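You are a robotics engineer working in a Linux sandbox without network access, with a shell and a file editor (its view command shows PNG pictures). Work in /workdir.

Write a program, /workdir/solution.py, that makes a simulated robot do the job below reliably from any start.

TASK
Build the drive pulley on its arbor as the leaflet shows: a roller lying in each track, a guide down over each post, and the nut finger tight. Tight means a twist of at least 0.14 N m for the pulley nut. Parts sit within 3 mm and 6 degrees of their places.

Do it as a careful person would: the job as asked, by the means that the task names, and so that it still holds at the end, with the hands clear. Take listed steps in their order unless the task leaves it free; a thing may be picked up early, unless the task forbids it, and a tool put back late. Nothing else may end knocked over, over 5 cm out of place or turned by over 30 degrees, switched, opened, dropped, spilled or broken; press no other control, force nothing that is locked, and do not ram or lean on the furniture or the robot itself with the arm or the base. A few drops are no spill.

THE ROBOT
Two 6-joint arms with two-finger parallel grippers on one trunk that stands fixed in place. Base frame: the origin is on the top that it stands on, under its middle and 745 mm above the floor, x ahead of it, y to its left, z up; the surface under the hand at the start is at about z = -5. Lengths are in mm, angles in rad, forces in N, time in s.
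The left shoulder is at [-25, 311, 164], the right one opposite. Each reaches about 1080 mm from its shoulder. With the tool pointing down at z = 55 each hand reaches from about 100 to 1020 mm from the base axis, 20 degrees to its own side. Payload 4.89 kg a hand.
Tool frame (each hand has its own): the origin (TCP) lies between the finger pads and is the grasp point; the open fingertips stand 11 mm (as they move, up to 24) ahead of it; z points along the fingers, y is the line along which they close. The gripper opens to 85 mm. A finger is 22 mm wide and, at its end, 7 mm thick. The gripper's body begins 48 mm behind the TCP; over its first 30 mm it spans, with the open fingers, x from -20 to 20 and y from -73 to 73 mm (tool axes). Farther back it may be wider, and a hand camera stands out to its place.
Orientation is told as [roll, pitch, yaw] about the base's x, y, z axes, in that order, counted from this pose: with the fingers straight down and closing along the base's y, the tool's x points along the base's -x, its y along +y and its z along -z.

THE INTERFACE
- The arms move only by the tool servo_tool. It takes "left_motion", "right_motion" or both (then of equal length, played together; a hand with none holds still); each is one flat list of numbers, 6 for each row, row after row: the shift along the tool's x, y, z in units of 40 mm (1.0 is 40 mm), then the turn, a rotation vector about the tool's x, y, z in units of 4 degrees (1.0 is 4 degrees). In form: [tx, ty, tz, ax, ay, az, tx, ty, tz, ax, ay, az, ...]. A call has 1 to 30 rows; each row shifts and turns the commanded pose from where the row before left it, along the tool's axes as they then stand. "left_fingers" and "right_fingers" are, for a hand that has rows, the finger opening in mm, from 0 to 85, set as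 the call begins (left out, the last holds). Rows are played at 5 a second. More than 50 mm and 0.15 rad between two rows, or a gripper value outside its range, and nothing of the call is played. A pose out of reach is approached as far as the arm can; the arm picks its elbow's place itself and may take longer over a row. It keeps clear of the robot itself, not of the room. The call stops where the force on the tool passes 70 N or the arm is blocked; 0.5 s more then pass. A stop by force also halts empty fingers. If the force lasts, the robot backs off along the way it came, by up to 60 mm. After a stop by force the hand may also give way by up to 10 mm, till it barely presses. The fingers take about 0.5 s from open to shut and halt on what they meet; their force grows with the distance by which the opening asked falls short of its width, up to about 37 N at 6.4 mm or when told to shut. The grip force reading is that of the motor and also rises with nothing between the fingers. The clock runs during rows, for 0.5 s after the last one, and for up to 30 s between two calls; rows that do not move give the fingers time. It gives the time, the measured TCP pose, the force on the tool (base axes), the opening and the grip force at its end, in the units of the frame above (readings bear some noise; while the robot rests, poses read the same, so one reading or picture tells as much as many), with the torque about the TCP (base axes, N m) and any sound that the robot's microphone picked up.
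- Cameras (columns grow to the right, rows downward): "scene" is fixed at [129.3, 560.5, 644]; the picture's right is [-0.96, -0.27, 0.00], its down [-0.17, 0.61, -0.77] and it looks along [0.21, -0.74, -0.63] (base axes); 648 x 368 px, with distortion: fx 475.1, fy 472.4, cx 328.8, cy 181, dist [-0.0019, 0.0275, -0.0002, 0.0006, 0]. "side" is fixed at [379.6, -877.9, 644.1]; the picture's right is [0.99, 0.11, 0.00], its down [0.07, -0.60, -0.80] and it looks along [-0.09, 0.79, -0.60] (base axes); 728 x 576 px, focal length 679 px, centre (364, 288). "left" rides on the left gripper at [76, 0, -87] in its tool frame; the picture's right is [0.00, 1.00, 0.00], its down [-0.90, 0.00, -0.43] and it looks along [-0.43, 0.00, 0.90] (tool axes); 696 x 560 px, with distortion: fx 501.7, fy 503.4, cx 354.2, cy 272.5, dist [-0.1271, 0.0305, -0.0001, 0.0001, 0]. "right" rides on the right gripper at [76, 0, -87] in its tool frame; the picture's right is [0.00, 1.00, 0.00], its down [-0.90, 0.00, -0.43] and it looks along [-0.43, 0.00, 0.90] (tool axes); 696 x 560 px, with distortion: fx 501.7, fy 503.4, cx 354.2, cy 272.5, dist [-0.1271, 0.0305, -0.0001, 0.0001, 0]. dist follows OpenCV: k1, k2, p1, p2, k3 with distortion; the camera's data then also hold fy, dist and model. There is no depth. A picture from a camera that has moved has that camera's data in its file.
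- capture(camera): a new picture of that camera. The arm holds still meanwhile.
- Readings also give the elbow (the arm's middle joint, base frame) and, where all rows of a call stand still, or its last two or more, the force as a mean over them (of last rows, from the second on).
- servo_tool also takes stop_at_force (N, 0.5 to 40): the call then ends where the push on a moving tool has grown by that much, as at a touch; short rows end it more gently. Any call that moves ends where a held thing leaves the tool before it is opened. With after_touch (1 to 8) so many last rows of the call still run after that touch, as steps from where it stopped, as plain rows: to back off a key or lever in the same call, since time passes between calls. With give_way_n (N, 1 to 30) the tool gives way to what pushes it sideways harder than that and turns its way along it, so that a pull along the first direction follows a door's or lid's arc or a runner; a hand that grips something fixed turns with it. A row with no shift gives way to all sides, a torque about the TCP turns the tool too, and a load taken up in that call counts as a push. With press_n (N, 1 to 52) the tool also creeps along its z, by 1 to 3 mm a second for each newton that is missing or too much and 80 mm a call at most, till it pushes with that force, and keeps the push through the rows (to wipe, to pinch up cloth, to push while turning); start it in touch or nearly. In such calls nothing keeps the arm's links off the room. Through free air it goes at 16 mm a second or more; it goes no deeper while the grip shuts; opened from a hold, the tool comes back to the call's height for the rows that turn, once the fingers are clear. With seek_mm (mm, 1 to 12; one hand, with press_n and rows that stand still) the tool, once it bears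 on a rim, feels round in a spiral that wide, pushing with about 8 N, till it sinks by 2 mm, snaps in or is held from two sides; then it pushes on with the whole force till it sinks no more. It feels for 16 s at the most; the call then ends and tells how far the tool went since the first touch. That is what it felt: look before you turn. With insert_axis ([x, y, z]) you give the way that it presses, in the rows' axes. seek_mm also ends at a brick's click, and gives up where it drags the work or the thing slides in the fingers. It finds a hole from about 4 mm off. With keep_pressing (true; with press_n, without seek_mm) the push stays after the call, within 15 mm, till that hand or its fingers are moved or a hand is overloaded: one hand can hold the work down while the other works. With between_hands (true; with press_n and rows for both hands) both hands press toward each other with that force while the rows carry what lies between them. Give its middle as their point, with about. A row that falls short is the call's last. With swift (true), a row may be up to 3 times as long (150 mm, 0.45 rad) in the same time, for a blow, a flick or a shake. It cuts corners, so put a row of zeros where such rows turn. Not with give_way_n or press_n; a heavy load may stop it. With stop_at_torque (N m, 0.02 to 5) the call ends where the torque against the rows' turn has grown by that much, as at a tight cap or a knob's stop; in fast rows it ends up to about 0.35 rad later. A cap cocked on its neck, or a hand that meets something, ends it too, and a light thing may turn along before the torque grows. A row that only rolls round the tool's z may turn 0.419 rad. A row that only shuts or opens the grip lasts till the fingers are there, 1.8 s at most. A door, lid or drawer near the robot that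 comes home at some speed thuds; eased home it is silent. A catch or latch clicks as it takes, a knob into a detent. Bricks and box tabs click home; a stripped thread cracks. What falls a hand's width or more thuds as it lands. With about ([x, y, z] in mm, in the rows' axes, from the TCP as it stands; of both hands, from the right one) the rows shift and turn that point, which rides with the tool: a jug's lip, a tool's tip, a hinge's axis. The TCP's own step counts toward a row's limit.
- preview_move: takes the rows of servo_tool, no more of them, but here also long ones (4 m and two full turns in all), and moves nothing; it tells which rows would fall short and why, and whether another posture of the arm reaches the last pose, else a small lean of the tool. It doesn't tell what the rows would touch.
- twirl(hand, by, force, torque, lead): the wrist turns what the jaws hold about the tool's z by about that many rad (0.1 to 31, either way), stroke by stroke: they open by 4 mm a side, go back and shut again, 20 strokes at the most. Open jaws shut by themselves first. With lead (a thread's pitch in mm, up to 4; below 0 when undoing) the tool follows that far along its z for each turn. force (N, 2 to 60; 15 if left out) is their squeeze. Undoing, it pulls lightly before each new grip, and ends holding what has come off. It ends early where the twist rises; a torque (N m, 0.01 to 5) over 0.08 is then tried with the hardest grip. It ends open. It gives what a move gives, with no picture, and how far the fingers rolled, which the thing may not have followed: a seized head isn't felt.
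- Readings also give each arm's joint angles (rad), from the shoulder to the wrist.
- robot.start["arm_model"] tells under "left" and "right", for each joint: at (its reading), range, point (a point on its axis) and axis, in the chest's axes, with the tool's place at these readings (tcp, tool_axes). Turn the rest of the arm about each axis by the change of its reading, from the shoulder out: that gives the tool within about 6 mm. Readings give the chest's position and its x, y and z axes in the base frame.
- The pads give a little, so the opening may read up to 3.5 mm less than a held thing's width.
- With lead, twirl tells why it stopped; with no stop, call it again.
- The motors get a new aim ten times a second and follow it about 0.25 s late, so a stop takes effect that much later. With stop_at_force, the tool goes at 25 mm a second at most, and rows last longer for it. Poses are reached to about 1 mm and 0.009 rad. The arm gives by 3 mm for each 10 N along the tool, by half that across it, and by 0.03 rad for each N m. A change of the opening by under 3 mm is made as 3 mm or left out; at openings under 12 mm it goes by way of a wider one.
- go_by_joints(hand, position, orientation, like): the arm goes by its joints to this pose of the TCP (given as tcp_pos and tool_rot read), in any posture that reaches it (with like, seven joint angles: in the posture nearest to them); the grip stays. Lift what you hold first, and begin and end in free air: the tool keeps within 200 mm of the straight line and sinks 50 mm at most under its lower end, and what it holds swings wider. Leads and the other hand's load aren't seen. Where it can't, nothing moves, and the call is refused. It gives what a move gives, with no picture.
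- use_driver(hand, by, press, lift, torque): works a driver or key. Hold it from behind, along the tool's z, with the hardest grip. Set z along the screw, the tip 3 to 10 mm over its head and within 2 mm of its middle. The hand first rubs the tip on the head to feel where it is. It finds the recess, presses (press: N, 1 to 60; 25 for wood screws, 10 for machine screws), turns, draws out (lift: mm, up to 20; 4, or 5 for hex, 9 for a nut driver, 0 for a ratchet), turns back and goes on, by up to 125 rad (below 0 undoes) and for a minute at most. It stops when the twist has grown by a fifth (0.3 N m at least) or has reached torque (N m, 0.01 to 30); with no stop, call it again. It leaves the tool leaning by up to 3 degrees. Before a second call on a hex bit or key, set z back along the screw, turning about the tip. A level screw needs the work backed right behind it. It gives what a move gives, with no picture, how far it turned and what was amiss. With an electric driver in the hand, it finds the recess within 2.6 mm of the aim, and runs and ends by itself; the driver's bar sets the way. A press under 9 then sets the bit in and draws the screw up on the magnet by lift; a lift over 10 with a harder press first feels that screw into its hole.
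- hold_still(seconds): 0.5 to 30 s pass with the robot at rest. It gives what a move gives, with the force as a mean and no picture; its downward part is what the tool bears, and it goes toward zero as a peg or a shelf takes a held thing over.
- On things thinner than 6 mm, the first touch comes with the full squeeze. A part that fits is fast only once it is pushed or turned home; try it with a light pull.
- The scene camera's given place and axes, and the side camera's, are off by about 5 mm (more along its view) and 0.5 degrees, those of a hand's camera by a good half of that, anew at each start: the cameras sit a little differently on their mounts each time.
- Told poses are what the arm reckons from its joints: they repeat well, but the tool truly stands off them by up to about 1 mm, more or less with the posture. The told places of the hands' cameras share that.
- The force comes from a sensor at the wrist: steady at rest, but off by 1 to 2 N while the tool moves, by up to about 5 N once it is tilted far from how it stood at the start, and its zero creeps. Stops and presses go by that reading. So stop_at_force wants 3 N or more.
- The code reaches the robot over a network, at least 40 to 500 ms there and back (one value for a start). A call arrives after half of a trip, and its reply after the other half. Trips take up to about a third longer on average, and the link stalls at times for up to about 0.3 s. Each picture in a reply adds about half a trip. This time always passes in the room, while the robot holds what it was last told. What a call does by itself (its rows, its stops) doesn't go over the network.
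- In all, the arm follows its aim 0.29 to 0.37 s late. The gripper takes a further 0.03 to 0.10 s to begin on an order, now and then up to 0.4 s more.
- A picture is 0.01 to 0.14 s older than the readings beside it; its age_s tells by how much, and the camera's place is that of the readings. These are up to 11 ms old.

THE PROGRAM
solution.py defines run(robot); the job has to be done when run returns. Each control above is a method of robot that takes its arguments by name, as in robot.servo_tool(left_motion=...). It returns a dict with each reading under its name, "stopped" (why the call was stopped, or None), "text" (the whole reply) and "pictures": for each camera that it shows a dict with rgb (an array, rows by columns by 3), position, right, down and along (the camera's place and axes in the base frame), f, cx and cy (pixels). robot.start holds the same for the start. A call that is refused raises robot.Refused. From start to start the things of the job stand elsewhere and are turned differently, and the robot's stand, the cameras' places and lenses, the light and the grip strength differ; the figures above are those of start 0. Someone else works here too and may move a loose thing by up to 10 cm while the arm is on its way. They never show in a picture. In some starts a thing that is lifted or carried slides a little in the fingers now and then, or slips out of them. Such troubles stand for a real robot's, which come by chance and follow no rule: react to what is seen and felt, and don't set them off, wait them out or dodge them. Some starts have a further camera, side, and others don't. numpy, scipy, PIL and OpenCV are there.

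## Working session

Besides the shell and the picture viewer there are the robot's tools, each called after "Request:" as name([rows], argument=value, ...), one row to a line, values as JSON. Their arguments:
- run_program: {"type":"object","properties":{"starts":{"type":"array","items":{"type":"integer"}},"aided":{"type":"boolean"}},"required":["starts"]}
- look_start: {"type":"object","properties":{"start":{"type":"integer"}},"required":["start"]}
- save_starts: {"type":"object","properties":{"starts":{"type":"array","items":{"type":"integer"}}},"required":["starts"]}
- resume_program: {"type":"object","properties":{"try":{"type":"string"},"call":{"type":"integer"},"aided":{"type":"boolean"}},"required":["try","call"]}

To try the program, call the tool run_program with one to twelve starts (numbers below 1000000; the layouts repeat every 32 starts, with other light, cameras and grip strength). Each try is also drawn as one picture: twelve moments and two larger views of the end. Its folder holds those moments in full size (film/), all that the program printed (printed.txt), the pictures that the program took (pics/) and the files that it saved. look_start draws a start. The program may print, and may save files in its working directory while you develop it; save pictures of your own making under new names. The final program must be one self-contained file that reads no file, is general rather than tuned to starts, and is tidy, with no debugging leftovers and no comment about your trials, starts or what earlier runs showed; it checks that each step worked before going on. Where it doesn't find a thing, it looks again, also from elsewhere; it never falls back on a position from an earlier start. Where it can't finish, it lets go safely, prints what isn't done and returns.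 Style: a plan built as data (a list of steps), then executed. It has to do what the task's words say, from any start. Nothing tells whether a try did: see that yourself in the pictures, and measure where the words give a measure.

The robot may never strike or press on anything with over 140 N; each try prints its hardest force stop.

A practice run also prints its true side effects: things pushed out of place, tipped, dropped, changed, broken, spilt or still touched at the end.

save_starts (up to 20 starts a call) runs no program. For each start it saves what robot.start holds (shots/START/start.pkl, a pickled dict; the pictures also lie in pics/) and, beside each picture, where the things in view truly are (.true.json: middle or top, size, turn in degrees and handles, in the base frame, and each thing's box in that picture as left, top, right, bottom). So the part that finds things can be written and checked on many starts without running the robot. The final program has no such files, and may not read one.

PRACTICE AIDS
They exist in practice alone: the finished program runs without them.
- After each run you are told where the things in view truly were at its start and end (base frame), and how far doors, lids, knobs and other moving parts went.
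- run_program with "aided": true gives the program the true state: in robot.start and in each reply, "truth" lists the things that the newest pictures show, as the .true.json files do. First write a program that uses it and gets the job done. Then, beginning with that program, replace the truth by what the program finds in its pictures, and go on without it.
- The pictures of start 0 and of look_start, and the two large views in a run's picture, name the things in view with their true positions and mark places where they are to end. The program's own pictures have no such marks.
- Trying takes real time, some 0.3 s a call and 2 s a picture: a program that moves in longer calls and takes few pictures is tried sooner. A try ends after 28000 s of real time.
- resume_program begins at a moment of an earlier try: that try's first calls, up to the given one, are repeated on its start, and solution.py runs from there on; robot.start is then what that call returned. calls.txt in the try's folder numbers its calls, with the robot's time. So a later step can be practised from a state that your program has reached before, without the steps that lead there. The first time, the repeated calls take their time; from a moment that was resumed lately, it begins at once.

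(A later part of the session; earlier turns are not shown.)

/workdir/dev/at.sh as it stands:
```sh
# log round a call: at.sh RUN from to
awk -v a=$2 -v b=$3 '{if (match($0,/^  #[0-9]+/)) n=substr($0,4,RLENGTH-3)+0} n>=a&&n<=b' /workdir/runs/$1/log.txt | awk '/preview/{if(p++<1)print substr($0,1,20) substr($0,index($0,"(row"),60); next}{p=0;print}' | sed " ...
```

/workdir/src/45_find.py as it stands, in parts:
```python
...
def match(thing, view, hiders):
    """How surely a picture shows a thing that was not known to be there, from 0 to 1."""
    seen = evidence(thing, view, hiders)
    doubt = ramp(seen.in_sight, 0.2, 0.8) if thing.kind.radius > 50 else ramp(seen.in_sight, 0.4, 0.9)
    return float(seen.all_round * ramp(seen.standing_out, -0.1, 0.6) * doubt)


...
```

Request:
run_program(starts=[86,87,88,89,90,91,92,93,94,95,96,98], aided=false)

```text
start 86: the program ran to its end; ended at 0 s after 0 calls; force stops 0; side effects: none; picture: runs/039_start86/film.png
truly, at the start (base frame, mm): black spacer ring middle [354.0, -222.0, 760.0], turned -129.0 degrees; steel bush middle [188.0, -173.0, 766.0], turned 86.0 degrees; pulley half middle [145.0, 74.0, 762.0], turned -180.0 degrees; ramp plate middle [367.0, 28.0, 747.0], turned -23.0 degrees; pulley washer middle [323.0, -260.0, 760.0], turned -129.0 degrees; roller weight middle [245.0, 43.0, 751.0], turned 52.0 degrees; roller weight middle [36.0, -148.0, 751.0], turned -97.0 degrees; roller weight middle [108.0, -115.0, 751.0], turned 115.0 degrees; roller weight middle [411.0, -83.0, 751.0], turned -68.0 degrees; roller weight middle [200.0, -476.0, 751.0], turned -158.0 degrees; roller weight middle [239.0, -400.0, 751.0], turned 45.0 degrees; nylon guide middle [160.0,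 -60.0, 749.0], turned 97.0 degrees; nylon guide middle [49.0, -73.0, 749.0], turned 85.0 degrees; nylon guide middle [89.0, -18.0, 749.0], turned -109.0 degrees; pulley nut middle [334.0, 185.0, 747.0], turned 87.0 degrees
truly, at the end (base frame, mm): black spacer ring middle [354.0, -222.0, 760.0], turned -129.0 degrees; steel bush middle [188.0, -173.0, 766.0], turned 86.0 degrees; pulley half middle [145.0, 74.0, 762.0], turned -180.0 degrees; ramp plate middle [367.0, 28.0, 747.0], turned -23.0 degrees; pulley washer middle [323.0, -260.0, 760.0], turned -129.0 degrees; roller weight middle [245.0, 43.0, 751.0], turned 52.0 degrees; roller weight middle [36.0, -148.0, 751.0], turned -97.0 degrees; roller weight middle [108.0, -115.0, 751.0], turned 115.0 degrees; roller weight middle [411.0, -83.0, 751.0], turned -68.0 degrees; roller weight middle [200.0, -476.0, 751.0], turned -158.0 degrees; roller weight middle [239.0, -400.0, 751.0], turned 45.0 degrees; nylon guide middle [160.0, -60.0, 749.0], turned 97.0 degrees; nylon guide middle [49.0, -73.0, 749.0], turned 85.0 degrees; nylon guide middle [89.0, -18.0, 749.0], turned -109.0 degrees; pulley nut middle [334.0, 185.0, 747.0], turned 87.0 degrees
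! #0 v0 find_arbor: the work lies on a top high above the robot's shoulders
Could not find the arbor: the work lies on a top high above the robot's shoulders.
Not done: find the arbor; find the leaflet's stand; calibrate the hand cameras; look the table over; make room round the arbor; put the spacer ring on the arbor; put the bush on the spacer ring; press the pulley half onto the bush; lay a roller in track 1; lay a roller in track 2; lay a roller in track 3; lay a roller in track 4; lay a roller in track 5; lay a roller in track 6; put the ramp plate on; push a guide down over post 1; push a guide down over post 2; push a guide down over post 3; put the washer on; screw the nut on finger tight; clear the hands away and check the pulley.
wall 0 cpu 0 views 0 calls 0

start 87: the program ran to its end; ended at 1749 s after 825 calls; force stops 0; side effects: none; picture: runs/039_start87/film.png
truly, at the start (base frame, mm): black spacer ring middle [371.0, -188.0, 18.0], turned -88.0 degrees; steel bush middle [339.0, -224.0, 17.0], turned 97.0 degrees; pulley half middle [124.0, 180.0, 20.0], turned 73.0 degrees; ramp plate middle [295.0, 145.0, 5.0], turned 126.0 degrees; pulley washer middle [373.0, -238.0, 18.0], turned -88.0 degrees; roller weight middle [234.0, -388.0, 8.0], turned -56.0 degrees; roller weight middle [461.0, -166.0, 8.0], turned 32.0 degrees; roller weight middle [132.0, 29.0, 8.0], turned 123.0 degrees; roller weight middle [184.0, -110.0, 8.0], turned 143.0 degrees; roller weight middle [171.0, -207.0, 7.0], turned 111.0 degrees; roller weight middle [414.0, -105.0, 8.0], turned -149.0 degrees; nylon guide middle [150.0, -221.0, 7.0], turned 180.0 degrees; nylon guide middle [433.0, -40.0, 7.0], turned -116.0 degrees; nylon guide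 middle [146.0, -371.0, 7.0], turned 15.0 degrees; pulley nut middle [206.0, -32.0, 4.0], turned -129.0 degrees; leaflet middle [610.0, -20.0, 131.0], turned -93.0 degrees
truly, at the end (base frame, mm): black spacer ring middle [311.0, -55.0, 30.0], turned 106.0 degrees; steel bush middle [311.0, -55.0, 49.0], turned 152.0 degrees; pulley half middle [311.0, -56.0, 53.0], turned 46.0 degrees; ramp plate middle [311.0, -55.0, 72.0], turned 47.0 degrees; pulley washer middle [310.0, -55.0, 79.0], turned -23.0 degrees; roller weight middle [330.0, -35.0, 54.0], turned -44.0 degrees; roller weight middle [337.0, -63.0, 54.0], turned 76.0 degrees; roller weight middle [302.0, -28.0, 54.0], turned 17.0 degrees; roller weight middle [284.0, -50.0, 54.0], turned 77.0 degrees; roller weight middle [292.0, -75.0, 54.0], turned -44.0 degrees; roller weight middle [319.0, -83.0, 54.0], turned -164.0 degrees; nylon guide middle [271.0, -67.0, 69.0], turned -164.0 degrees; nylon guide middle [321.0, -15.0, 69.0], turned 77.0 degrees; nylon guide middle [341.0, -84.0, 69.0], turned -44.0 degrees; pulley nut middle [311.0, -55.0, 87.0], turned -134.0 degrees; ring board middle [374.0, -248.0, 7.0], turned -88.0 degrees
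! #96 v25 place: stopped in row 5 (right hand): the held thing left the tool; the commanded pose is now the
! #217 v47 place: stopped in row 8 (left hand): the held thing left the tool; the commanded pose is now the 
! #708 v163 fetch: no nylon guide was found within reach
The pulley is built.
wall 1991 cpu 436 views 182 calls 825

start 88: the program ran to its end; ended at 917 s after 421 calls; force stops 0; side effects: none; picture: runs/039_start88/film.png
truly, at the start (base frame, mm): black spacer ring middle [456.0, -218.0, 11.0], turned -82.0 degrees; steel bush middle [409.0, -121.0, 17.0], turned -123.0 degrees; pulley half middle [228.0, 59.0, 13.0], turned 28.0 degrees; ramp plate middle [402.0, 138.0, -2.0], turned -65.0 degrees; pulley washer middle [463.0, -268.0, 11.0], turned -82.0 degrees; roller weight middle [502.0, -118.0, 1.0], turned -137.0 degrees; roller weight middle [307.0, -74.0, 1.0], turned 115.0 degrees; roller weight middle [578.0, -278.0, 1.0], turned -82.0 degrees; roller weight middle [253.0, -209.0, 9.0], turned -56.0 degrees; roller weight middle [361.0, -341.0, 9.0], turned 26.0 degrees; roller weight middle [442.0, 29.0, 1.0], turned 103.0 degrees; nylon guide middle [558.0, -233.0, 0.0], turned 167.0 degrees; nylon guide middle [496.0, -9.0, 0.0], turned -143.0 degrees; nylon guide middle [523.0, 65.0, 0.0], turned 138.0 degrees; pulley nut middle [393.0, 248.0, -3.0], turned 124.0 degrees; leaflet middle [691.0, 11.0, 124.0], turned -82.0 degrees
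truly, at the end (base frame, mm): black spacer ring middle [397.0, -77.0, 23.0], turned 1.0 degrees; steel bush middle [397.0, -77.0, 42.0], turned -155.0 degrees; pulley half middle [398.0, -76.0, 46.0], turned -5.0 degrees; ramp plate middle [397.0, -76.0, 65.0], turned -125.0 degrees; pulley washer middle [397.0, -77.0, 72.0], turned 76.0 degrees; roller weight middle [386.0, -51.0, 47.0], turned -155.0 degrees; roller weight middle [413.0, -54.0, 47.0], turned 143.0 degrees; roller weight middle [369.0, -75.0, 47.0], turned 85.0 degrees; roller weight middle [382.0, -100.0, 47.0], turned 145.0 degrees; roller weight middle [410.0, -102.0, 47.0], turned 25.0 degrees; roller weight middle [426.0, -79.0, 47.0], turned 85.0 degrees; nylon guide middle [435.0, -59.0, 62.0], turned 25.0 degrees; nylon guide middle [363.0, -53.0, 62.0], turned 145.0 degrees; nylon guide middle [394.0, -118.0, 62.0], turned -95.0 degrees; pulley nut middle [397.0, -77.0, 80.0], turned 97.0 degrees; roller board middle [317.0, -266.0, -3.0], turned -71.0 degrees
The pulley is built.
wall 1155 cpu 141 views 89 calls 421

start 89: the program ran to its end; ended at 1295 s after 540 calls; force stops 0; side effects: none; picture: runs/039_start89/film.png
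truly, at the start (base frame, mm): black spacer ring middle [518.0, -176.0, 17.0], turned -36.0 degrees; steel bush middle [373.0, -93.0, 15.0], turned -179.0 degrees; pulley half middle [133.0, -183.0, 19.0], turned 28.0 degrees; ramp plate middle [241.0, 45.0, 4.0], turned -147.0 degrees; pulley washer middle [558.0, -205.0, 17.0], turned -36.0 degrees; roller weight middle [404.0, -477.0, 7.0], turned -168.0 degrees; roller weight middle [325.0, -252.0, 7.0], turned 34.0 degrees; roller weight middle [537.0, -330.0, 15.0], turned 56.0 degrees; roller weight middle [411.0, -139.0, 15.0], turned -132.0 degrees; roller weight middle [289.0, -137.0, 6.0], turned 147.0 degrees; roller weight middle [364.0, -351.0, 7.0], turned 34.0 degrees; nylon guide middle [320.0, -298.0, 6.0], turned -92.0 degrees; nylon guide middle [223.0, -335.0, 6.0], turned -85.0 degrees; nylon guide middle [547.0, -82.0, 6.0], turned 97.0 degrees; pulley nut middle [253.0, -107.0, 3.0], turned -145.0 degrees; leaflet middle [536.0, 88.0, 130.0], turned -31.0 degrees
truly, at the end (base frame, mm): black spacer ring middle [370.0, -174.0, 29.0], turned 70.0 degrees; steel bush middle [370.0, -174.0, 48.0], turned 166.0 degrees; pulley half middle [371.0, -174.0, 52.0], turned -4.0 degrees; ramp plate middle [370.0, -174.0, 71.0], turned -123.0 degrees; pulley washer middle [370.0, -173.0, 79.0], turned 11.0 degrees; roller weight middle [383.0, -199.0, 53.0], turned -153.0 degrees; roller weight middle [386.0, -151.0, 53.0], turned -34.0 degrees; roller weight middle [399.0, -175.0, 53.0], turned 86.0 degrees; roller weight middle [359.0, -149.0, 53.0], turned 26.0 degrees; roller weight middle [343.0, -172.0, 53.0], turned 86.0 degrees; roller weight middle [355.0, -197.0, 53.0], turned 146.0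 degrees; nylon guide middle [335.0, -151.0, 68.0], turned 147.0 degrees; nylon guide middle [368.0, -215.0, 68.0], turned -93.0 degrees; nylon guide middle [408.0, -155.0, 68.0], turned 26.0 degrees; pulley nut middle [370.0, -174.0, 86.0], turned -156.0 degrees; roller board middle [488.0, -318.0, 3.0], turned -37.0 degrees
! #376 v79 mount: the nylon guide does not sit as it should
The pulley is built.
wall 1455 cpu 199 views 115 calls 540

start 90: the program ran to its end; ended at 1016 s after 459 calls; force stops 0; side effects: none; picture: runs/039_start90/film.png
truly, at the start (base frame, mm): black spacer ring middle [405.0, -127.0, 13.0], turned -83.0 degrees; steel bush middle [458.0, -15.0, 10.0], turned 137.0 degrees; pulley half middle [205.0, 251.0, 15.0], turned 24.0 degrees; ramp plate middle [412.0, 215.0, -1.0], turned 114.0 degrees; pulley washer middle [411.0, -177.0, 12.0], turned -83.0 degrees; roller weight middle [202.0, -329.0, 3.0], turned 120.0 degrees; roller weight middle [273.0, -355.0, 3.0], turned -166.0 degrees; roller weight middle [409.0, -41.0, 3.0], turned 95.0 degrees; roller weight middle [179.0, 128.0, 3.0], turned 135.0 degrees; roller weight middle [264.0, 106.0, 3.0], turned 56.0 degrees; roller weight middle [376.0, -7.0, 11.0], turned -174.0 degrees; nylon guide middle [517.0, -76.0, 2.0], turned -155.0 degrees; nylon guide middle [481.0, -224.0, 2.0], turned -36.0 degrees; nylon guide middle [103.0, -39.0, 2.0], turned -92.0 degrees; pulley nut middle [174.0, -74.0, -1.0], turned -125.0 degrees; leaflet middle [647.0, -43.0, 126.0], turned -85.0 degrees
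truly, at the end (base frame, mm): black spacer ring middle [324.0, 1.0, 24.0], turned 179.0 degrees; steel bush middle [324.0, 1.0, 43.0], turned 149.0 degrees; pulley half middle [324.0, 1.0, 47.0], turned 7.0 degrees; ramp plate middle [324.0, 1.0, 67.0], turned 7.0 degrees; pulley washer middle [324.0, 1.0, 74.0], turned -92.0 degrees; roller weight middle [308.0, 24.0, 49.0], turned -143.0 degrees; roller weight middle [296.0, -2.0, 49.0], turned 97.0 degrees; roller weight middle [335.0, 27.0, 49.0], turned -24.0 degrees; roller weight middle [341.0, -21.0, 49.0], turned -143.0 degrees; roller weight middle [314.0, -25.0, 49.0], turned -24.0 degrees; roller weight middle [353.0, 4.0, 49.0], turned 97.0 degrees; nylon guide middle [357.0, 26.0, 63.0], turned 37.0 degrees; nylon guide middle [286.0, 17.0, 63.0], turned 157.0 degrees; nylon guide middle [329.0, -40.0, 63.0], turned -83.0 degrees; pulley nut middle [324.0, 1.0, 81.0], turned -103.0 degrees; roller board middle [281.0, -195.0, -1.0], turned -84.0 degrees
The pulley is built.
wall 1240 cpu 153 views 94 calls 459

start 91: the program ran to its end; ended at 1847 s after 720 calls; force stops 0; side effects: none; picture: runs/039_start91/film.png
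truly, at the start (base frame, mm): black spacer ring middle [425.0, -251.0, 19.0], turned -91.0 degrees; steel bush middle [124.0, -156.0, 17.0], turned -89.0 degrees; pulley half middle [152.0, 50.0, 21.0], turned -81.0 degrees; ramp plate middle [409.0, 98.0, 6.0], turned -134.0 degrees; pulley washer middle [425.0, -301.0, 19.0], turned -91.0 degrees; roller weight middle [402.0, -449.0, 9.0], turned 110.0 degrees; roller weight middle [231.0, -150.0, 9.0], turned -76.0 degrees; roller weight middle [352.0, -215.0, 17.0], turned 177.0 degrees; roller weight middle [545.0, -106.0, 9.0], turned 153.0 degrees; roller weight middle [262.0, -439.0, 9.0], turned -151.0 degrees; roller weight middle [281.0, -129.0, 9.0], turned -92.0 degrees; nylon guide middle [303.0, -93.0, 8.0], turned 81.0 degrees; nylon guide middle [368.0, -6.0, 8.0], turned -1.0 degrees; nylon guide middle [150.0, -202.0, 8.0], turned -11.0 degrees; pulley nut middle [177.0, -67.0, 6.0], turned 77.0 degrees; leaflet middle [673.0, -57.0, 132.0], turned -91.0 degrees
truly, at the end (base frame, mm): black spacer ring middle [369.0, -100.0, 31.0], turned 74.0 degrees; steel bush middle [370.0, -100.0, 50.0], turned -115.0 degrees; pulley half middle [370.0, -100.0, 54.0], turned -120.0 degrees; ramp plate middle [409.0, 98.0, 6.0], turned -134.0 degrees; pulley washer middle [425.0, -301.0, 19.0], turned -91.0 degrees; roller weight middle [278.0, 136.0, 10.0], turned -45.0 degrees; roller weight middle [341.0, -100.0, 56.0], turned -90.0 degrees; roller weight middle [355.0, -126.0, 59.0], turned 60.0 degrees; roller weight middle [355.0, -77.0, 56.0], turned 31.0 degrees; roller weight middle [252.0, 22.0, 9.0], turned -45.0 degrees; roller weight middle [383.0, -76.0, 56.0], turned 150.0 degrees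; nylon guide middle [314.0, 231.0, 8.0], turned -23.0 degrees; nylon guide middle [435.0, 230.0, 8.0], turned 44.0 degrees; nylon guide middle [150.0, -202.0, 8.0], turned -11.0 degrees; pulley nut middle [177.0, -67.0, 6.0], turned 77.0 degrees; leaflet middle [673.0, -57.0, 132.0], turned -91.0 degrees
! #244 v51 place: stopped in row 6 (right hand): the held thing left the tool; the commanded pose is now the
! #345 v76 place: stopped in row 4 (right hand): the held thing left the tool; the commanded pose is now the
! #401 v89 place: there is no way to bring the roller weight to its seat
! #461 v106 place: there is no way to bring the roller weight to its seat
! #521 v122 place: there is no way to bring the roller weight to its seat
! #581 v137 place: there is no way to bring the roller weight to its seat
! #638 v153 place: there is no way to bring the roller weight to its seat
! #670 v160 take: the fingers missed the roller weight
! #713 v172 place: there is no way to bring the roller weight to its seat
Could not lay a roller in track 4: there is no way to bring the roller weight to its seat.
Not done: lay a roller in track 4; lay a roller in track 5; lay a roller in track 6; put the ramp plate on; push a guide down over post 1; push a guide down over post 2; push a guide down over post 3; put the washer on; screw the nut on finger tight; clear the hands away and check the pulley.
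wall 2251 cpu 855 views 173 calls 720

start 92: the program ran to its end; ended at 1077 s after 476 calls; force stops 0; side effects: none; picture: runs/039_start92/film.png
truly, at the start (base frame, mm): black spacer ring middle [444.0, -263.0, 19.0], turned -91.0 degrees; steel bush middle [342.0, -217.0, 16.0], turned -15.0 degrees; pulley half middle [195.0, 93.0, 21.0], turned -41.0 degrees; ramp plate middle [408.0, 37.0, 6.0], turned -89.0 degrees; pulley washer middle [443.0, -313.0, 19.0], turned -91.0 degrees; roller weight middle [230.0, -114.0, 10.0], turned 176.0 degrees; roller weight middle [416.0, -165.0, 18.0], turned -83.0 degrees; roller weight middle [267.0, -83.0, 10.0], turned 76.0 degrees; roller weight middle [514.0, -145.0, 10.0], turned 175.0 degrees; roller weight middle [485.0, -51.0, 10.0], turned -157.0 degrees; roller weight middle [534.0, -390.0, 10.0], turned -73.0 degrees; nylon guide middle [324.0, -149.0, 8.0], turned 136.0 degrees; nylon guide middle [580.0, -196.0, 8.0], turned -134.0 degrees; nylon guide middle [544.0, -351.0, 8.0], turned -135.0 degrees; pulley nut middle [465.0, 152.0, 6.0], turned -4.0 degrees; ring board middle [443.0, -323.0, 9.0], turned -91.0 degrees
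truly, at the end (base frame, mm): black spacer ring middle [392.0, -127.0, 31.0], turned 57.0 degrees; steel bush middle [391.0, -127.0, 50.0], turned 71.0 degrees; pulley half middle [392.0, -127.0, 54.0], turned -76.0 degrees; ramp plate middle [391.0, -127.0, 74.0], turned -75.0 degrees; pulley washer middle [391.0, -127.0, 81.0], turned -40.0 degrees; roller weight middle [398.0, -155.0, 56.0], turned -166.0 degrees; roller weight middle [365.0, -120.0, 56.0], turned 74.0 degrees; roller weight middle [385.0, -100.0, 56.0], turned -165.0 degrees; roller weight middle [411.0, -108.0, 56.0], turned -48.0 degrees; roller weight middle [418.0, -134.0, 56.0], turned -106.0 degrees; roller weight middle [371.0, -147.0, 56.0], turned 134.0 degrees; nylon guide middle [402.0, -87.0, 70.0], turned 75.0 degrees; nylon guide middle [420.0, -157.0, 70.0], turned -45.0 degrees; nylon guide middle [351.0, -138.0, 70.0], turned -164.0 degrees; pulley nut middle [391.0, -127.0, 88.0], turned -33.0 degrees; roller board middle [323.0, -316.0, 6.0], turned -91.0 degrees
! #316 v66 take: the fingers missed the roller weight
The pulley is built.
wall 1309 cpu 179 views 97 calls 476

start 93: the program ran to its end; ended at 900 s after 402 calls; force stops 0; side effects: none; picture: runs/039_start93/film.png
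truly, at the start (base frame, mm): black spacer ring middle [492.0, -182.0, 19.0], turned -48.0 degrees; steel bush middle [465.0, -433.0, 17.0], turned 109.0 degrees; pulley half middle [131.0, -199.0, 21.0], turned -124.0 degrees; ramp plate middle [284.0, 61.0, 6.0], turned -154.0 degrees; pulley washer middle [525.0, -219.0, 19.0], turned -48.0 degrees; roller weight middle [272.0, -410.0, 10.0], turned -81.0 degrees; roller weight middle [231.0, -331.0, 10.0], turned 171.0 degrees; roller weight middle [469.0, -115.0, 10.0], turned 111.0 degrees; roller weight middle [357.0, -19.0, 10.0], turned -69.0 degrees; roller weight middle [509.0, -338.0, 10.0], turned -162.0 degrees; roller weight middle [423.0, -139.0, 10.0], turned 85.0 degrees; nylon guide middle [209.0, -6.0, 8.0], turned 96.0 degrees; nylon guide middle [390.0, -200.0, 8.0], turned -79.0 degrees; nylon guide middle [53.0, -68.0, 8.0], turned -20.0 degrees; pulley nut middle [403.0, -72.0, 6.0], turned -110.0 degrees; leaflet middle [602.0, 17.0, 132.0], turned -41.0 degrees
truly, at the end (base frame, mm): black spacer ring middle [303.0, -128.0, 31.0], turned 167.0 degrees; steel bush middle [304.0, -127.0, 50.0], turned 168.0 degrees; pulley half middle [304.0, -127.0, 54.0], turned -173.0 degrees; ramp plate middle [304.0, -127.0, 73.0], turned -173.0 degrees; pulley washer middle [303.0, -128.0, 81.0], turned -41.0 degrees; roller weight middle [331.0, -124.0, 56.0], turned -83.0 degrees; roller weight middle [277.0, -130.0, 56.0], turned -82.0 degrees; roller weight middle [287.0, -105.0, 56.0], turned -143.0 degrees; roller weight middle [320.0, -149.0, 56.0], turned -143.0 degrees; roller weight middle [293.0, -153.0, 56.0], turned -23.0 degrees; roller weight middle [315.0, -101.0, 56.0],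 turned 157.0 degrees; nylon guide middle [298.0, -87.0, 70.0], turned 97.0 degrees; nylon guide middle [342.0, -143.0, 70.0], turned -23.0 degrees; nylon guide middle [270.0, -152.0, 70.0], turned -143.0 degrees; pulley nut middle [303.0, -128.0, 88.0], turned -131.0 degrees; roller board middle [367.0, -318.0, 6.0], turned -53.0 degrees
The pulley is built.
wall 1163 cpu 138 views 82 calls 402

start 94: the program ran to its end; ended at 1717 s after 795 calls; force stops 0; side effects: none; picture: runs/039_start94/film.png
truly, at the start (base frame, mm): black spacer ring middle [418.0, -249.0, 17.0], turned -42.0 degrees; steel bush middle [482.0, -528.0, 15.0], turned 30.0 degrees; pulley half middle [88.0, -178.0, 19.0], turned 94.0 degrees; ramp plate middle [101.0, 110.0, 4.0], turned 29.0 degrees; pulley washer middle [455.0, -283.0, 17.0], turned -42.0 degrees; roller weight middle [219.0, -134.0, 8.0], turned -157.0 degrees; roller weight middle [332.0, -504.0, 8.0], turned 88.0 degrees; roller weight middle [311.0, -299.0, 6.0], turned 141.0 degrees; roller weight middle [543.0, -393.0, 8.0], turned -165.0 degrees; roller weight middle [224.0, -290.0, 8.0], turned -44.0 degrees; roller weight middle [324.0, -178.0, 16.0], turned 176.0 degrees; nylon guide middle [279.0, -534.0, 6.0], turned -84.0 degrees; nylon guide middle [321.0, -71.0, 6.0], turned -101.0 degrees; nylon guide middle [217.0, -32.0, 6.0], turned -139.0 degrees; pulley nut middle [155.0, -6.0, 4.0], turned -2.0 degrees; leaflet middle [570.0, -73.0, 130.0], turned -35.0 degrees
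truly, at the end (base frame, mm): black spacer ring middle [289.0, -199.0, 29.0], turned 25.0 degrees; steel bush middle [290.0, -199.0, 48.0], turned 34.0 degrees; pulley half middle [290.0, -199.0, 52.0], turned 47.0 degrees; ramp plate middle [290.0, -199.0, 71.0], turned 47.0 degrees; pulley washer middle [289.0, -199.0, 79.0], turned 29.0 degrees; roller weight middle [262.0, -192.0, 54.0], turned 76.0 degrees; roller weight middle [316.0, -204.0, 54.0], turned 77.0 degrees; roller weight middle [271.0, -219.0, 54.0], turned -43.0 degrees; roller weight middle [282.0, -172.0, 54.0], turned 17.0 degrees; roller weight middle [298.0, -226.0, 54.0], turned 17.0 degrees; roller weight middle [309.0, -178.0, 54.0], turned 137.0 degrees; nylon guide middle [320.0, -227.0, 68.0], turned -43.0 degrees; nylon guide middle [250.0, -211.0, 68.0], turned -164.0 degrees; nylon guide middle [299.0, -158.0, 68.0], turned 77.0 degrees; pulley nut middle [290.0, -199.0, 86.0], turned -150.0 degrees; roller board middle [387.0, -374.0, 4.0], turned -42.0 degrees
! #129 v32 take: the black spacer ring slipped out of the fingers
! #159 v39 take: the fingers missed the black spacer ring
! #186 v46 take: the black spacer ring slipped out of the fingers
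! #237 v57 place: stopped in row 4 (right hand): the held thing left the tool; the commanded pose is now the
! #350 v81 place: stopped in row 9 (right hand): the held thing left the tool; the commanded pose is now the
The pulley is built.
wall 1892 cpu 362 views 179 calls 795

start 95: the program ran to its end; ended at 1185 s after 508 calls; force stops 0; side effects: none; picture: runs/039_start95/film.png
truly, at the start (base frame, mm): black spacer ring middle [373.0, -309.0, 15.0], turned -91.0 degrees; steel bush middle [422.0, -233.0, 12.0], turned 176.0 degrees; pulley half middle [244.0, -33.0, 17.0], turned -118.0 degrees; ramp plate middle [457.0, 137.0, 1.0], turned -168.0 degrees; pulley washer middle [372.0, -359.0, 14.0], turned -91.0 degrees; roller weight middle [243.0, -499.0, 5.0], turned -87.0 degrees; roller weight middle [487.0, -62.0, 5.0], turned 138.0 degrees; roller weight middle [137.0, -289.0, 5.0], turned -26.0 degrees; roller weight middle [482.0, -139.0, 5.0], turned -6.0 degrees; roller weight middle [305.0, -218.0, 13.0], turned -119.0 degrees; nylon guide middle [191.0, -155.0, 4.0], turned -108.0 degrees; nylon guide middle [364.0, 5.0, 4.0], turned 153.0 degrees; nylon guide middle [343.0, -512.0, 4.0], turned 84.0 degrees; pulley nut middle [260.0, 130.0, 1.0], turned -51.0 degrees; leaflet middle [627.0, -206.0, 128.0], turned -90.0 degrees
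truly, at the end (base frame, mm): black spacer ring middle [320.0, -173.0, 27.0], turned 59.0 degrees; steel bush middle [320.0, -173.0, 45.0], turned -170.0 degrees; pulley half middle [320.0, -173.0, 50.0], turned -134.0 degrees; ramp plate middle [320.0, -173.0, 69.0], turned 107.0 degrees; pulley washer middle [319.0, -173.0, 76.0], turned -42.0 degrees; roller weight middle [301.0, -194.0, 51.0], turned 136.0 degrees; roller weight middle [347.0, -181.0, 51.0], turned 76.0 degrees; roller weight middle [293.0, -166.0, 51.0], turned 76.0 degrees; roller weight middle [340.0, -154.0, 51.0], turned -44.0 degrees; nylon guide middle [310.0, -214.0, 66.0], turned -103.0 degrees; nylon guide middle [290.0, -145.0, 66.0], turned 136.0 degrees; nylon guide middle [360.0, -161.0, 66.0], turned 17.0 degrees; pulley nut middle [320.0, -173.0, 83.0], turned -94.0 degrees; roller board middle [230.0, -358.0, 1.0], turned -94.0 degrees; ring board middle [373.0, -369.0, 4.0], turned -91.0 degrees; leaflet middle [627.0, -206.0, 128.0], turned -90.0 degrees
! #290 v59 place: stopped in row 7 (right hand): the held thing left the tool; the commanded pose is now the
The pulley is built.
wall 1360 cpu 176 views 103 calls 508

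start 96: the program ran to its end; ended at 1164 s after 565 calls; force stops 0; side effects: none; picture: runs/039_start96/film.png
truly, at the start (base frame, mm): black spacer ring middle [381.0, -259.0, 15.0], turned -104.0 degrees; steel bush middle [321.0, -115.0, 21.0], turned 70.0 degrees; pulley half middle [183.0, 100.0, 17.0], turned -95.0 degrees; ramp plate middle [337.0, 93.0, 2.0], turned -11.0 degrees; pulley washer middle [369.0, -308.0, 15.0], turned -104.0 degrees; roller weight middle [228.0, 0.0, 6.0], turned 62.0 degrees; roller weight middle [232.0, -102.0, 14.0], turned -179.0 degrees; roller weight middle [193.0, -95.0, 6.0], turned -61.0 degrees; roller weight middle [414.0, -107.0, 6.0], turned -114.0 degrees; roller weight middle [220.0, -317.0, 14.0], turned -74.0 degrees; nylon guide middle [187.0, -460.0, 4.0], turned -87.0 degrees; nylon guide middle [105.0, -157.0, 4.0], turned -171.0 degrees; nylon guide middle [90.0, 33.0, 4.0], turned 95.0 degrees; pulley nut middle [126.0, -76.0, 2.0], turned -170.0 degrees; leaflet middle [582.0, -225.0, 129.0], turned -109.0 degrees; ring board middle [367.0, -317.0, 5.0], turned -104.0 degrees
truly, at the end (base frame, mm): black spacer ring middle [281.0, -120.0, 27.0], turned 166.0 degrees; steel bush middle [281.0, -120.0, 46.0], turned 67.0 degrees; pulley half middle [281.0, -120.0, 50.0], turned -126.0 degrees; ramp plate middle [281.0, -120.0, 70.0], turned -126.0 degrees; pulley washer middle [281.0, -120.0, 77.0], turned 88.0 degrees; roller weight middle [253.0, -117.0, 52.0], turned -96.0 degrees; roller weight middle [298.0, -98.0, 52.0], turned 144.0 degrees; roller weight middle [292.0, -146.0, 52.0], turned -156.0 degrees; roller weight middle [264.0, -143.0, 52.0],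 turned -36.0 degrees; roller weight middle [308.0, -124.0, 52.0], turned -96.0 degrees; nylon guide middle [277.0, -161.0, 66.0], turned -96.0 degrees; nylon guide middle [319.0, -103.0, 66.0], turned 24.0 degrees; nylon guide middle [247.0, -95.0, 66.0], turned 144.0 degrees; pulley nut middle [281.0, -120.0, 84.0], turned 156.0 degrees; roller board middle [201.0, -291.0, 2.0], turned -100.0 degrees; ring board middle [367.0, -317.0, 5.0], turned -104.0 degrees
! #309 v66 take: the ramp plate slipped out of the fingers
! #493 v100 take: the pulley nut slipped out of the fingers
! #521 v107 take: the pulley nut slipped out of the fingers
The pulley is built.
wall 1363 cpu 188 views 117 calls 565

start 98: the program ran to its end; ended at 1024 s after 438 calls; force stops 0; side effects: none; picture: runs/039_start98/film.png
truly, at the start (base frame, mm): black spacer ring middle [449.0, -179.0, 15.0], turned -82.0 degrees; steel bush middle [405.0, -288.0, 13.0], turned -146.0 degrees; pulley half middle [185.0, 49.0, 17.0], turned -1.0 degrees; ramp plate middle [422.0, 116.0, 2.0], turned -83.0 degrees; pulley washer middle [456.0, -228.0, 15.0], turned -82.0 degrees; roller weight middle [274.0, -64.0, 6.0], turned -70.0 degrees; roller weight middle [539.0, -103.0, 6.0], turned 21.0 degrees; roller weight middle [225.0, -64.0, 6.0], turned 4.0 degrees; roller weight middle [163.0, -65.0, 6.0], turned 126.0 degrees; roller weight middle [463.0, -84.0, 6.0], turned 71.0 degrees; roller weight middle [164.0, -225.0, 6.0], turned -90.0 degrees; nylon guide middle [522.0, 92.0, 4.0], turned 74.0 degrees; nylon guide middle [330.0, 42.0, 4.0], turned -158.0 degrees; nylon guide middle [418.0, -446.0, 4.0], turned -166.0 degrees; pulley nut middle [296.0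, 201.0, 2.0], turned 136.0 degrees; ring board middle [457.0, -238.0, 5.0], turned -82.0 degrees
truly, at the end (base frame, mm): black spacer ring middle [368.0, -58.0, 27.0], turned 73.0 degrees; steel bush middle [368.0, -57.0, 46.0], turned -107.0 degrees; pulley half middle [368.0, -57.0, 50.0], turned -7.0 degrees; ramp plate middle [368.0, -57.0, 70.0], turned -127.0 degrees; pulley washer middle [368.0, -57.0, 77.0], turned 85.0 degrees; roller weight middle [385.0, -34.0, 52.0], turned 143.0 degrees; roller weight middle [396.0, -61.0, 52.0], turned 83.0 degrees; roller weight middle [340.0, -54.0, 52.0], turned 83.0 degrees; roller weight middle [351.0, -79.0, 52.0], turned 143.0 degrees; roller weight middle [357.0, -31.0, 52.0], turned -157.0 degrees; roller weight middle [380.0, -83.0, 52.0], turned -157.0 degrees; nylon guide middle [363.0, -99.0, 66.0], turned -97.0 degrees; nylon guide middle [335.0, -32.0, 66.0], turned 143.0 degrees; nylon guide middle [407.0, -41.0, 66.0], turned 23.0 degrees; pulley nut middle [368.0, -57.0, 84.0], turned 96.0 degrees; roller board middle [327.0, -254.0, 2.0], turned -83.0 degrees
The pulley is built.
wall 1216 cpu 142 views 91 calls 438
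```

```bash
cd /workdir/dev; ls ../runs/039_start86/pics ../runs/039_start86/film | head -20; grep -E "^ >|^!" ../runs/039_start91/log.txt | awk '/#244/{f=1} /#461/{f=0} f' | grep -vE "locate|> take|> fetch|measure_hold" | sed 's/ cpu [0-9.]*//; s/np.float64//' | cut -c1-170
```

```text
../runs/039_start86/film:
00_0s.png
01_0s.png
02_0s.png
03_0s.png
04_0s.png
05_0s.png
06_0s.png
07_0s.png
08_0s.png
09_0s.png
10_0s.png
11_0s.png

../runs/039_start86/pics:
000_left.json
000_left.png
000_right.json
000_right.png
000_scene.json
! #244 v51 place: stopped in row 6 (right hand): the held thing left the tool; the commanded pose is now the
 > measure_stack arbor [ 0.31 -0.06  0.  ] 0.0 pulley half [ 0.29 -0.02  0.  ] -0.0
 > sits roller weight False m 0.26 c 0.00 off [-0.25 -0.78  0.  ]
 > found_in False
 > study roller[ 230 -151    9]0.84 roller[ 547 -108    9]0.84 roller[ 352 -218   16]0.79
 > study nut[176 -68   5]0.82 roller[ 352 -217   17]0.80 roller[ 229 -151    8]0.78
 > study roller[ 229 -151    9]0.81 roller[ 351 -218   17]0.69
 > study roller[ 546 -109    9]0.86
 > reach_for roller weight [ 546.6  -108.26    9.4 ] moved [0.15 0.48 0.08] [-0.  -0.  -0.1] foot 0.6 m 0.89 ('right', (2.9), 31, True)
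 > measure_stack arbor [ 0.06 -0.04  0.  ] 0.0 pulley half [ 0.21 -0.02  0.  ] -0.1
 > sink True off goal [-0.14  0.05  5.94]
 > place
 > measure_stack arbor [-0.13  0.05  0.  ] 0.0 pulley half [-0.1   0.11  0.  ] -0.0
 > sits roller weight True m 0.82 c 0.94 off [-0.14 -0.57  0.  ]
 > mount roller weight ==============================
 > measure_stack arbor [-0.17  0.39  0.  ] 0.0 pulley half [-0.31  0.09  0.  ] 0.0
 > sits roller weight False m -0.13 c -0.00 off [0.91 0.51 0.  ]
 > found_in False
 > study roller[ 229 -151    9]0.83 roller[ 352 -217   16]0.79
 > study roller[ 352 -217   17]0.82 roller[ 229 -151    8]0.78
 > study roller[ 229 -151    9]0.81 roller[ 351 -218   16]0.70
 > study roller[ 231 -150    8]0.87 guide[ 149 -203    8]0.77 roller[ 354 -217   16]0.79
 > reach_for roller weight [ 231.16 -150.3     8.96] moved [-0.06  0.09  0.49] [ 0.1  0.  -0.1] foot 0.2 m 0.85 ('right', (0.1), 31, True)
 > measure_stack arbor [0.58 0.26 0.  ] 0.0 pulley half [0.54 0.93 0.  ] 0.1
 > sink True off goal [-0.12  0.22  5.18]
 > place
 > measure_stack arbor [-0.01 -0.19  0.  ] 0.0 pulley half [-0.03 -0.27  0.  ] 0.0
 > sits roller weight True m 0.82 c 0.92 off [0.47 0.01 0.  ]
 > mount roller weight ==============================
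 > measure_stack arbor [0.08 0.04 0.  ] 0.0 pulley half [0.02 0.08 0.  ] -0.1
 > sits roller weight False m -0.05 c 0.00 off [1.09 0.37 0.  ]
 > found_in False
 > study roller[ 352 -218   17]0.82
 > study roller[ 351 -218   16]0.68
 > study roller[ 352 -217   17]0.85
 > study washer[ 426 -304   15]0.87 roller[ 352 -216   17]0.84
 > reach_for roller weight [ 352.02 -216.31   16.96] moved [-0.17  0.02  0.4 ] [0.  0.2 0.3] foot 8.2 m 0.84 ('right', (0.1), 31, True)
! #345 v76 place: stopped in row 4 (right hand): the held thing left the tool; the commanded pose is now the
 > measure_stack arbor [-0.59  0.76  0.  ] 0.0 pulley half [-0.69  0.59  0.  ] 0.2
 > sits roller weight False m 0.19 c 0.74 off [-0.66  0.11  0.  ]
 > found_in False
 > study roller[ 355 -124   65]0.76
 > study roller[ 351 -119   69]0.55
 > reach_for roller weight [ 350.81 -118.95   68.54] moved [0. 0. 0.] [0. 0. 0.] foot 57.2 m 0.38 None
 > study roller[ 355 -125   65]0.75
 > reach_for roller weight [ 355.69 -123.81   58.13] moved [ 0.7   0.91 -7.28] [ 6.8 -4.1  2.2] foot 48.3 m 0.73 None
 > study roller[ 353 -121   65]0.62
 > reach_for roller weight [ 354.71 -124.13   59.15] moved [ 2.15 -2.66 -6.17] [-0.2  0.1 -1.6] foot 50.4 m 0.86 None
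 > study
 > study roller[ 355 -124   65]0.78
 > study roller[ 262 -439    9]0.84 roller[ 403 -449    9]0.79
 > reach_for roller weight [ 262.01 -438.9     8.42] moved [ 0.17  0.06 -0.11] [-0.   0.  -0.3] foot -0.4 m 0.80 ('left', (1.1), 31, True)
! #401 v89 place: there is no way to bring the roller weight to its seat
 > set_down
 > measure_stack arbor [0.11 0.8  0.  ] 0.0 pulley half [0.04 0.54 0.  ] -0.1
 > sits roller weight False m -0.12 c 0.40 off [-0.23  1.27  0.  ]
 > found_in False
 > study roller[ 355 -124   65]0.80
 > reach_for roller weight [ 355.61 -123.99   57.89] moved [ 0.24  0.05 -7.36] [ 0.  -0.  -0.4] foot 49.1 m 0.85 None
 > study roller[ 349 -122   69]0.60
 > reach_for roller weight [ 357.35 -126.93   49.7 ] moved [  8.25  -4.94 -18.93] [11.  18.1  8.4] foot 40.9 m 0.51 None
 > study roller[ 355 -124   65]0.76
 > reach_for roller weight [ 355.8  -124.17   57.1 ] moved [ 0.44  0.01 -8.06] [ 0.  -0.  -0.5] foot 48.3 m 0.74 None
 > study roller[249  22   8]0.86 roller[ 355 -117   69]0.53
 > study roller[ 355 -124   65]0.81
 > reach_for roller weight [ 355.35 -123.88   57.17] moved [ 0.26 -0.18 -8.15] [ 0.  -0.   0.4] foot 48.4 m 0.77 None
 > study roller[ 364 -123   68]0.54
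 > study roller[249  22   8]0.82 roller[ 355 -118   69]0.54
 > study roller[251  21   9]0.86 nut[177 -68   6]0.80
 > reach_for roller weight [250.84  21.48   8.5 ] moved [ 0.08  0.09 -0.2 ] [ 0.  -0.  -0.1] foot -0.3 m 0.90 ('left', (0.3), 31, True)
```

View /workdir/runs/039_start86/film.png

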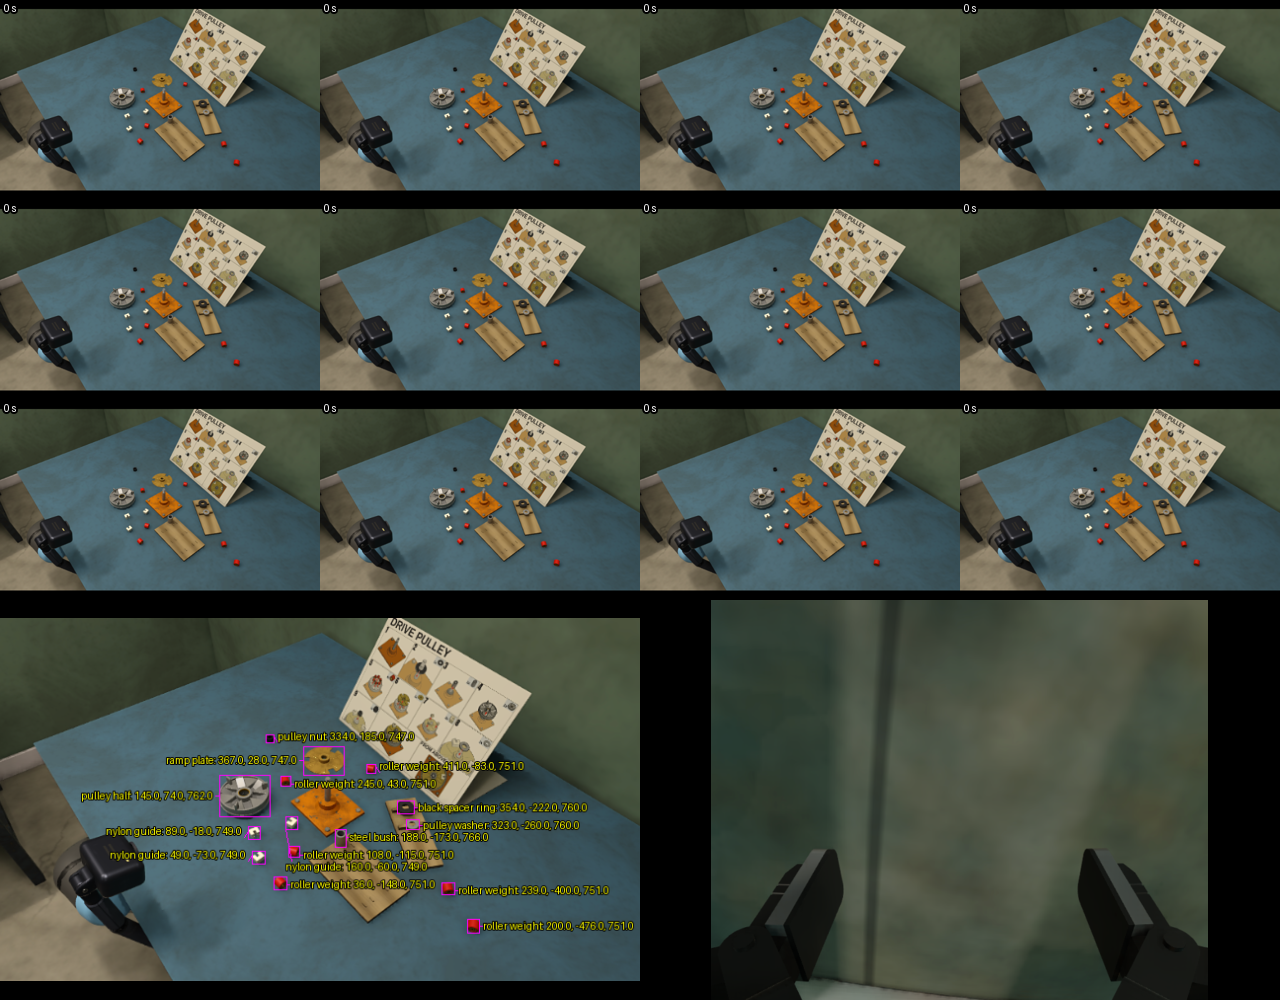

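```bash
cd /workdir/dev; cat > ev.sh <<'E'
# events between two calls: ev.sh RUN from to [width]
awk -v a=$2 -v b=$3 '{if (match($0,/^  #[0-9]+/)) n=substr($0,4,RLENGTH-3)+0} /^  view/{v=$2} n>=a&&n<=b&&/^ >|^!/{print "v" v $0}' /workdir/runs/$1/log.txt | grep -vE "locate|> take|> fetch|> place|measure_hold|found_in .*False" | sed 's/ cpu [0-9.]*//; s/np.float64//; s/  */ /g' | cut -c1-${4:-150}
E
sh ev.sh 039_start87 0 825 | grep -E "guide" | grep -vE "study.*roller|sits" | tail -32; echo; sh at.sh 039_start89 361 378 150
```

```text
v20 > survey arbor[311 -56 -2]0.90 leaflet[608 -19 -6]0.00 board[ 254 -247 -2]0.97 board[ 374 -248 -1]0.80 guide[432 -39 7]0.78 roller[ 413 -105 8]0.7
v38 > study plate[294 145 -2]0.86 bush[425 100 15]0.92 guide[432 -40 7]0.77
v50 > study nut[206 -32 5]0.77 guide[433 -40 8]0.57
v92 > study guide[434 -40 7]0.70
v93 > study nut[206 -32 5]0.78 guide[433 -40 8]0.60
v94 > study guide[433 -40 8]0.91
v101 > study nut[206 -32 5]0.80 guide[433 -40 7]0.46
v102 > study nut[206 -32 6]0.84 guide[434 -40 7]0.51
v103 > study guide[434 -40 7]0.71 nut[206 -32 5]0.74
v115 > study guide[433 -39 8]0.79
v116 > reach_for nylon guide [432.91 -39.46 7.34] moved [ 0.3 0.02 -0.39] [ 0.3 -0.1 -0. ] foot 0.4 m 0.81 ('left', (0.5), 34, True)
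v118 > mount nylon guide ==============================
v119 > study guide[ 150 -221 8]0.81 guide[ 145 -373 7]0.68
v120 > reach_for nylon guide [ 150.14 -221.17 7.28] moved [ 0.3 0.05 -0.56] [ 1. -0.4 -0. ] foot 0.3 m 0.82 ('left', (1.1), 34, True)
v122 > mount nylon guide ==============================
v123 > study guide[ 146 -372 8]0.86 nut[ 153 -502 8]0.43
v124 > reach_for nylon guide [ 145.52 -371.76 7.64] moved [0. 0. 0.] [ 0.2 -0.8 -0. ] foot 0.7 m 0.11 None
v125 > study guide[ 136 -373 6]0.48
v125 > reach_for nylon guide [ 135.81 -373.13 5.98] moved [0. 0. 0.] [-1.1 -0.7 -0. ] foot -0.5 m 0.47 None
v128 > study guide[ 145 -372 7]0.54
v129 > study guide[ 145 -374 7]0.62
v138 > study guide[ 145 -372 7]0.57
v148 > study guide[ 146 -371 7]0.58 nut[ 154 -390 8]0.36
v163! #708 v163 fetch: no nylon guide was found within reach
v164 > study guide[ 145 -372 8]0.84 nut[ 152 -502 8]0.40
v166 > reach_for nylon guide [ 145.35 -370.7 5.64] moved [ 0.17 0.91 -2.18] [ 0.3 -1.1 -0.2] foot -1.3 m 0.00 None
v167 > study guide[ 146 -371 7]0.75
v168 > reach_for nylon guide [ 145.83 -370.64 6.72] moved [ 0.19 0.01 -0.31] [ 0.6 -0.1 0.4] foot -0.3 m 0.82 ('right', (22.9), 34, array([-0., -0., -
v170 > study guide[216 91 7]0.87 nut[205 -32 5]0.70
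v171 > reach_for nylon guide [216.25 90.64 6.91] moved [ 0.19 0.08 -0.34] [-0.2 -0.5 -0. ] foot -0.1 m 0.85 ('right', (0.2), 34, True)
v173 > mount nylon guide ==============================

  #362 right 1  [407.8, -154.8, 141.6] F [0.5, 0.0, 0.7] o 19.9  
  #363 right 24 {'saf': 7} [408.0, -155.0, 92.1] F [0.4, -0.2, 1.7] o 19.9  24 : TOUCH 
 > sink True off goal [ 0.23  0.11 -0.99]
  #364 right 3 {'right': 29.9} [408.0, -155.0, 92.1] F [0.2, -0.5, 1.0] o 29.5  
  #365 right 7  [407.7, -155.2, 149.0] F [0.5, -0.3, 0.1] o 30.0  
 > place
  #367 right 4 {'right': 12.5} [407.7, -155.3, 139.0] F [0.5, -0.4, 1.0] o 12.8  
 > come_over
  #368 right 14 {'saf': 5.0} [408.0, -155.0, 98.0] F [0.5, -0.8, 3.3] o 12.8  
  #369 right 6  [407.6, -155.5, 143.6] F [0.7, -0.3, 0.0] o 12.8  
  view 77 right mount
 > measure_stack arbor [0.08 0.23 0.  ] 0.0 pulley half [0.15 0.31 0.  ] -0.0 ramp plate [-0.51  0.14  0.  ] -0.3
 > sits nylon guide False m 0.80 c 0.20 off [0.63 0.46 0.  ]
  #372 right 12 {'right': 85.0} [407.3, -170.3, 159.5] F [0.5, -0.5, 0.4] o 84.8  
  view 78 right mount
 > measure_stack arbor [ 0.51 -0.18  0.  ] 0.0 pulley half [ 0.41 -0.35  0.  ] 0.0 ramp plate [ 0.08 -0.25  0.  ] 0.5
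 > sits nylon guide False m 0.75 c 0.25 off [0.31 0.71 0.  ]
  #375 right 15 {'right': 85.0} [423.3, -154.9, 159.5] F [0.3, -0.5, 0.5] o 84.8  
  view 79 right mount
 > measure_stack arbor [-0.32  0.22  0.  ] 0.0 pulley half [0.11 0.41 0.  ] 0.0 ramp plate [0.03 0.17 0.  ] -0.2
 > sits nylon guide False m 0.76 c 0.28 off [-0.24  0.18  0.  ]
! #376 v79 mount: the nylon guide does not sit as it should
  #378 right 4 {'right': 85.0} [423.3, -154.9, 159.5] F [0.2, -0.4, 0.3] o 84.8  
  view 80 right found_in
 > measure_stack arbor [ 0.03 -0.02  0.  ] 0.0 pulley half [-0.   -0.09  0.  ] 0.0 ramp plate [-0.05 -0.12  0.  ] -0.1
 > sits nylon guide False m 0.76 c 0.27 off [-0.29  0.08  0.  ]
 > found_in False
```

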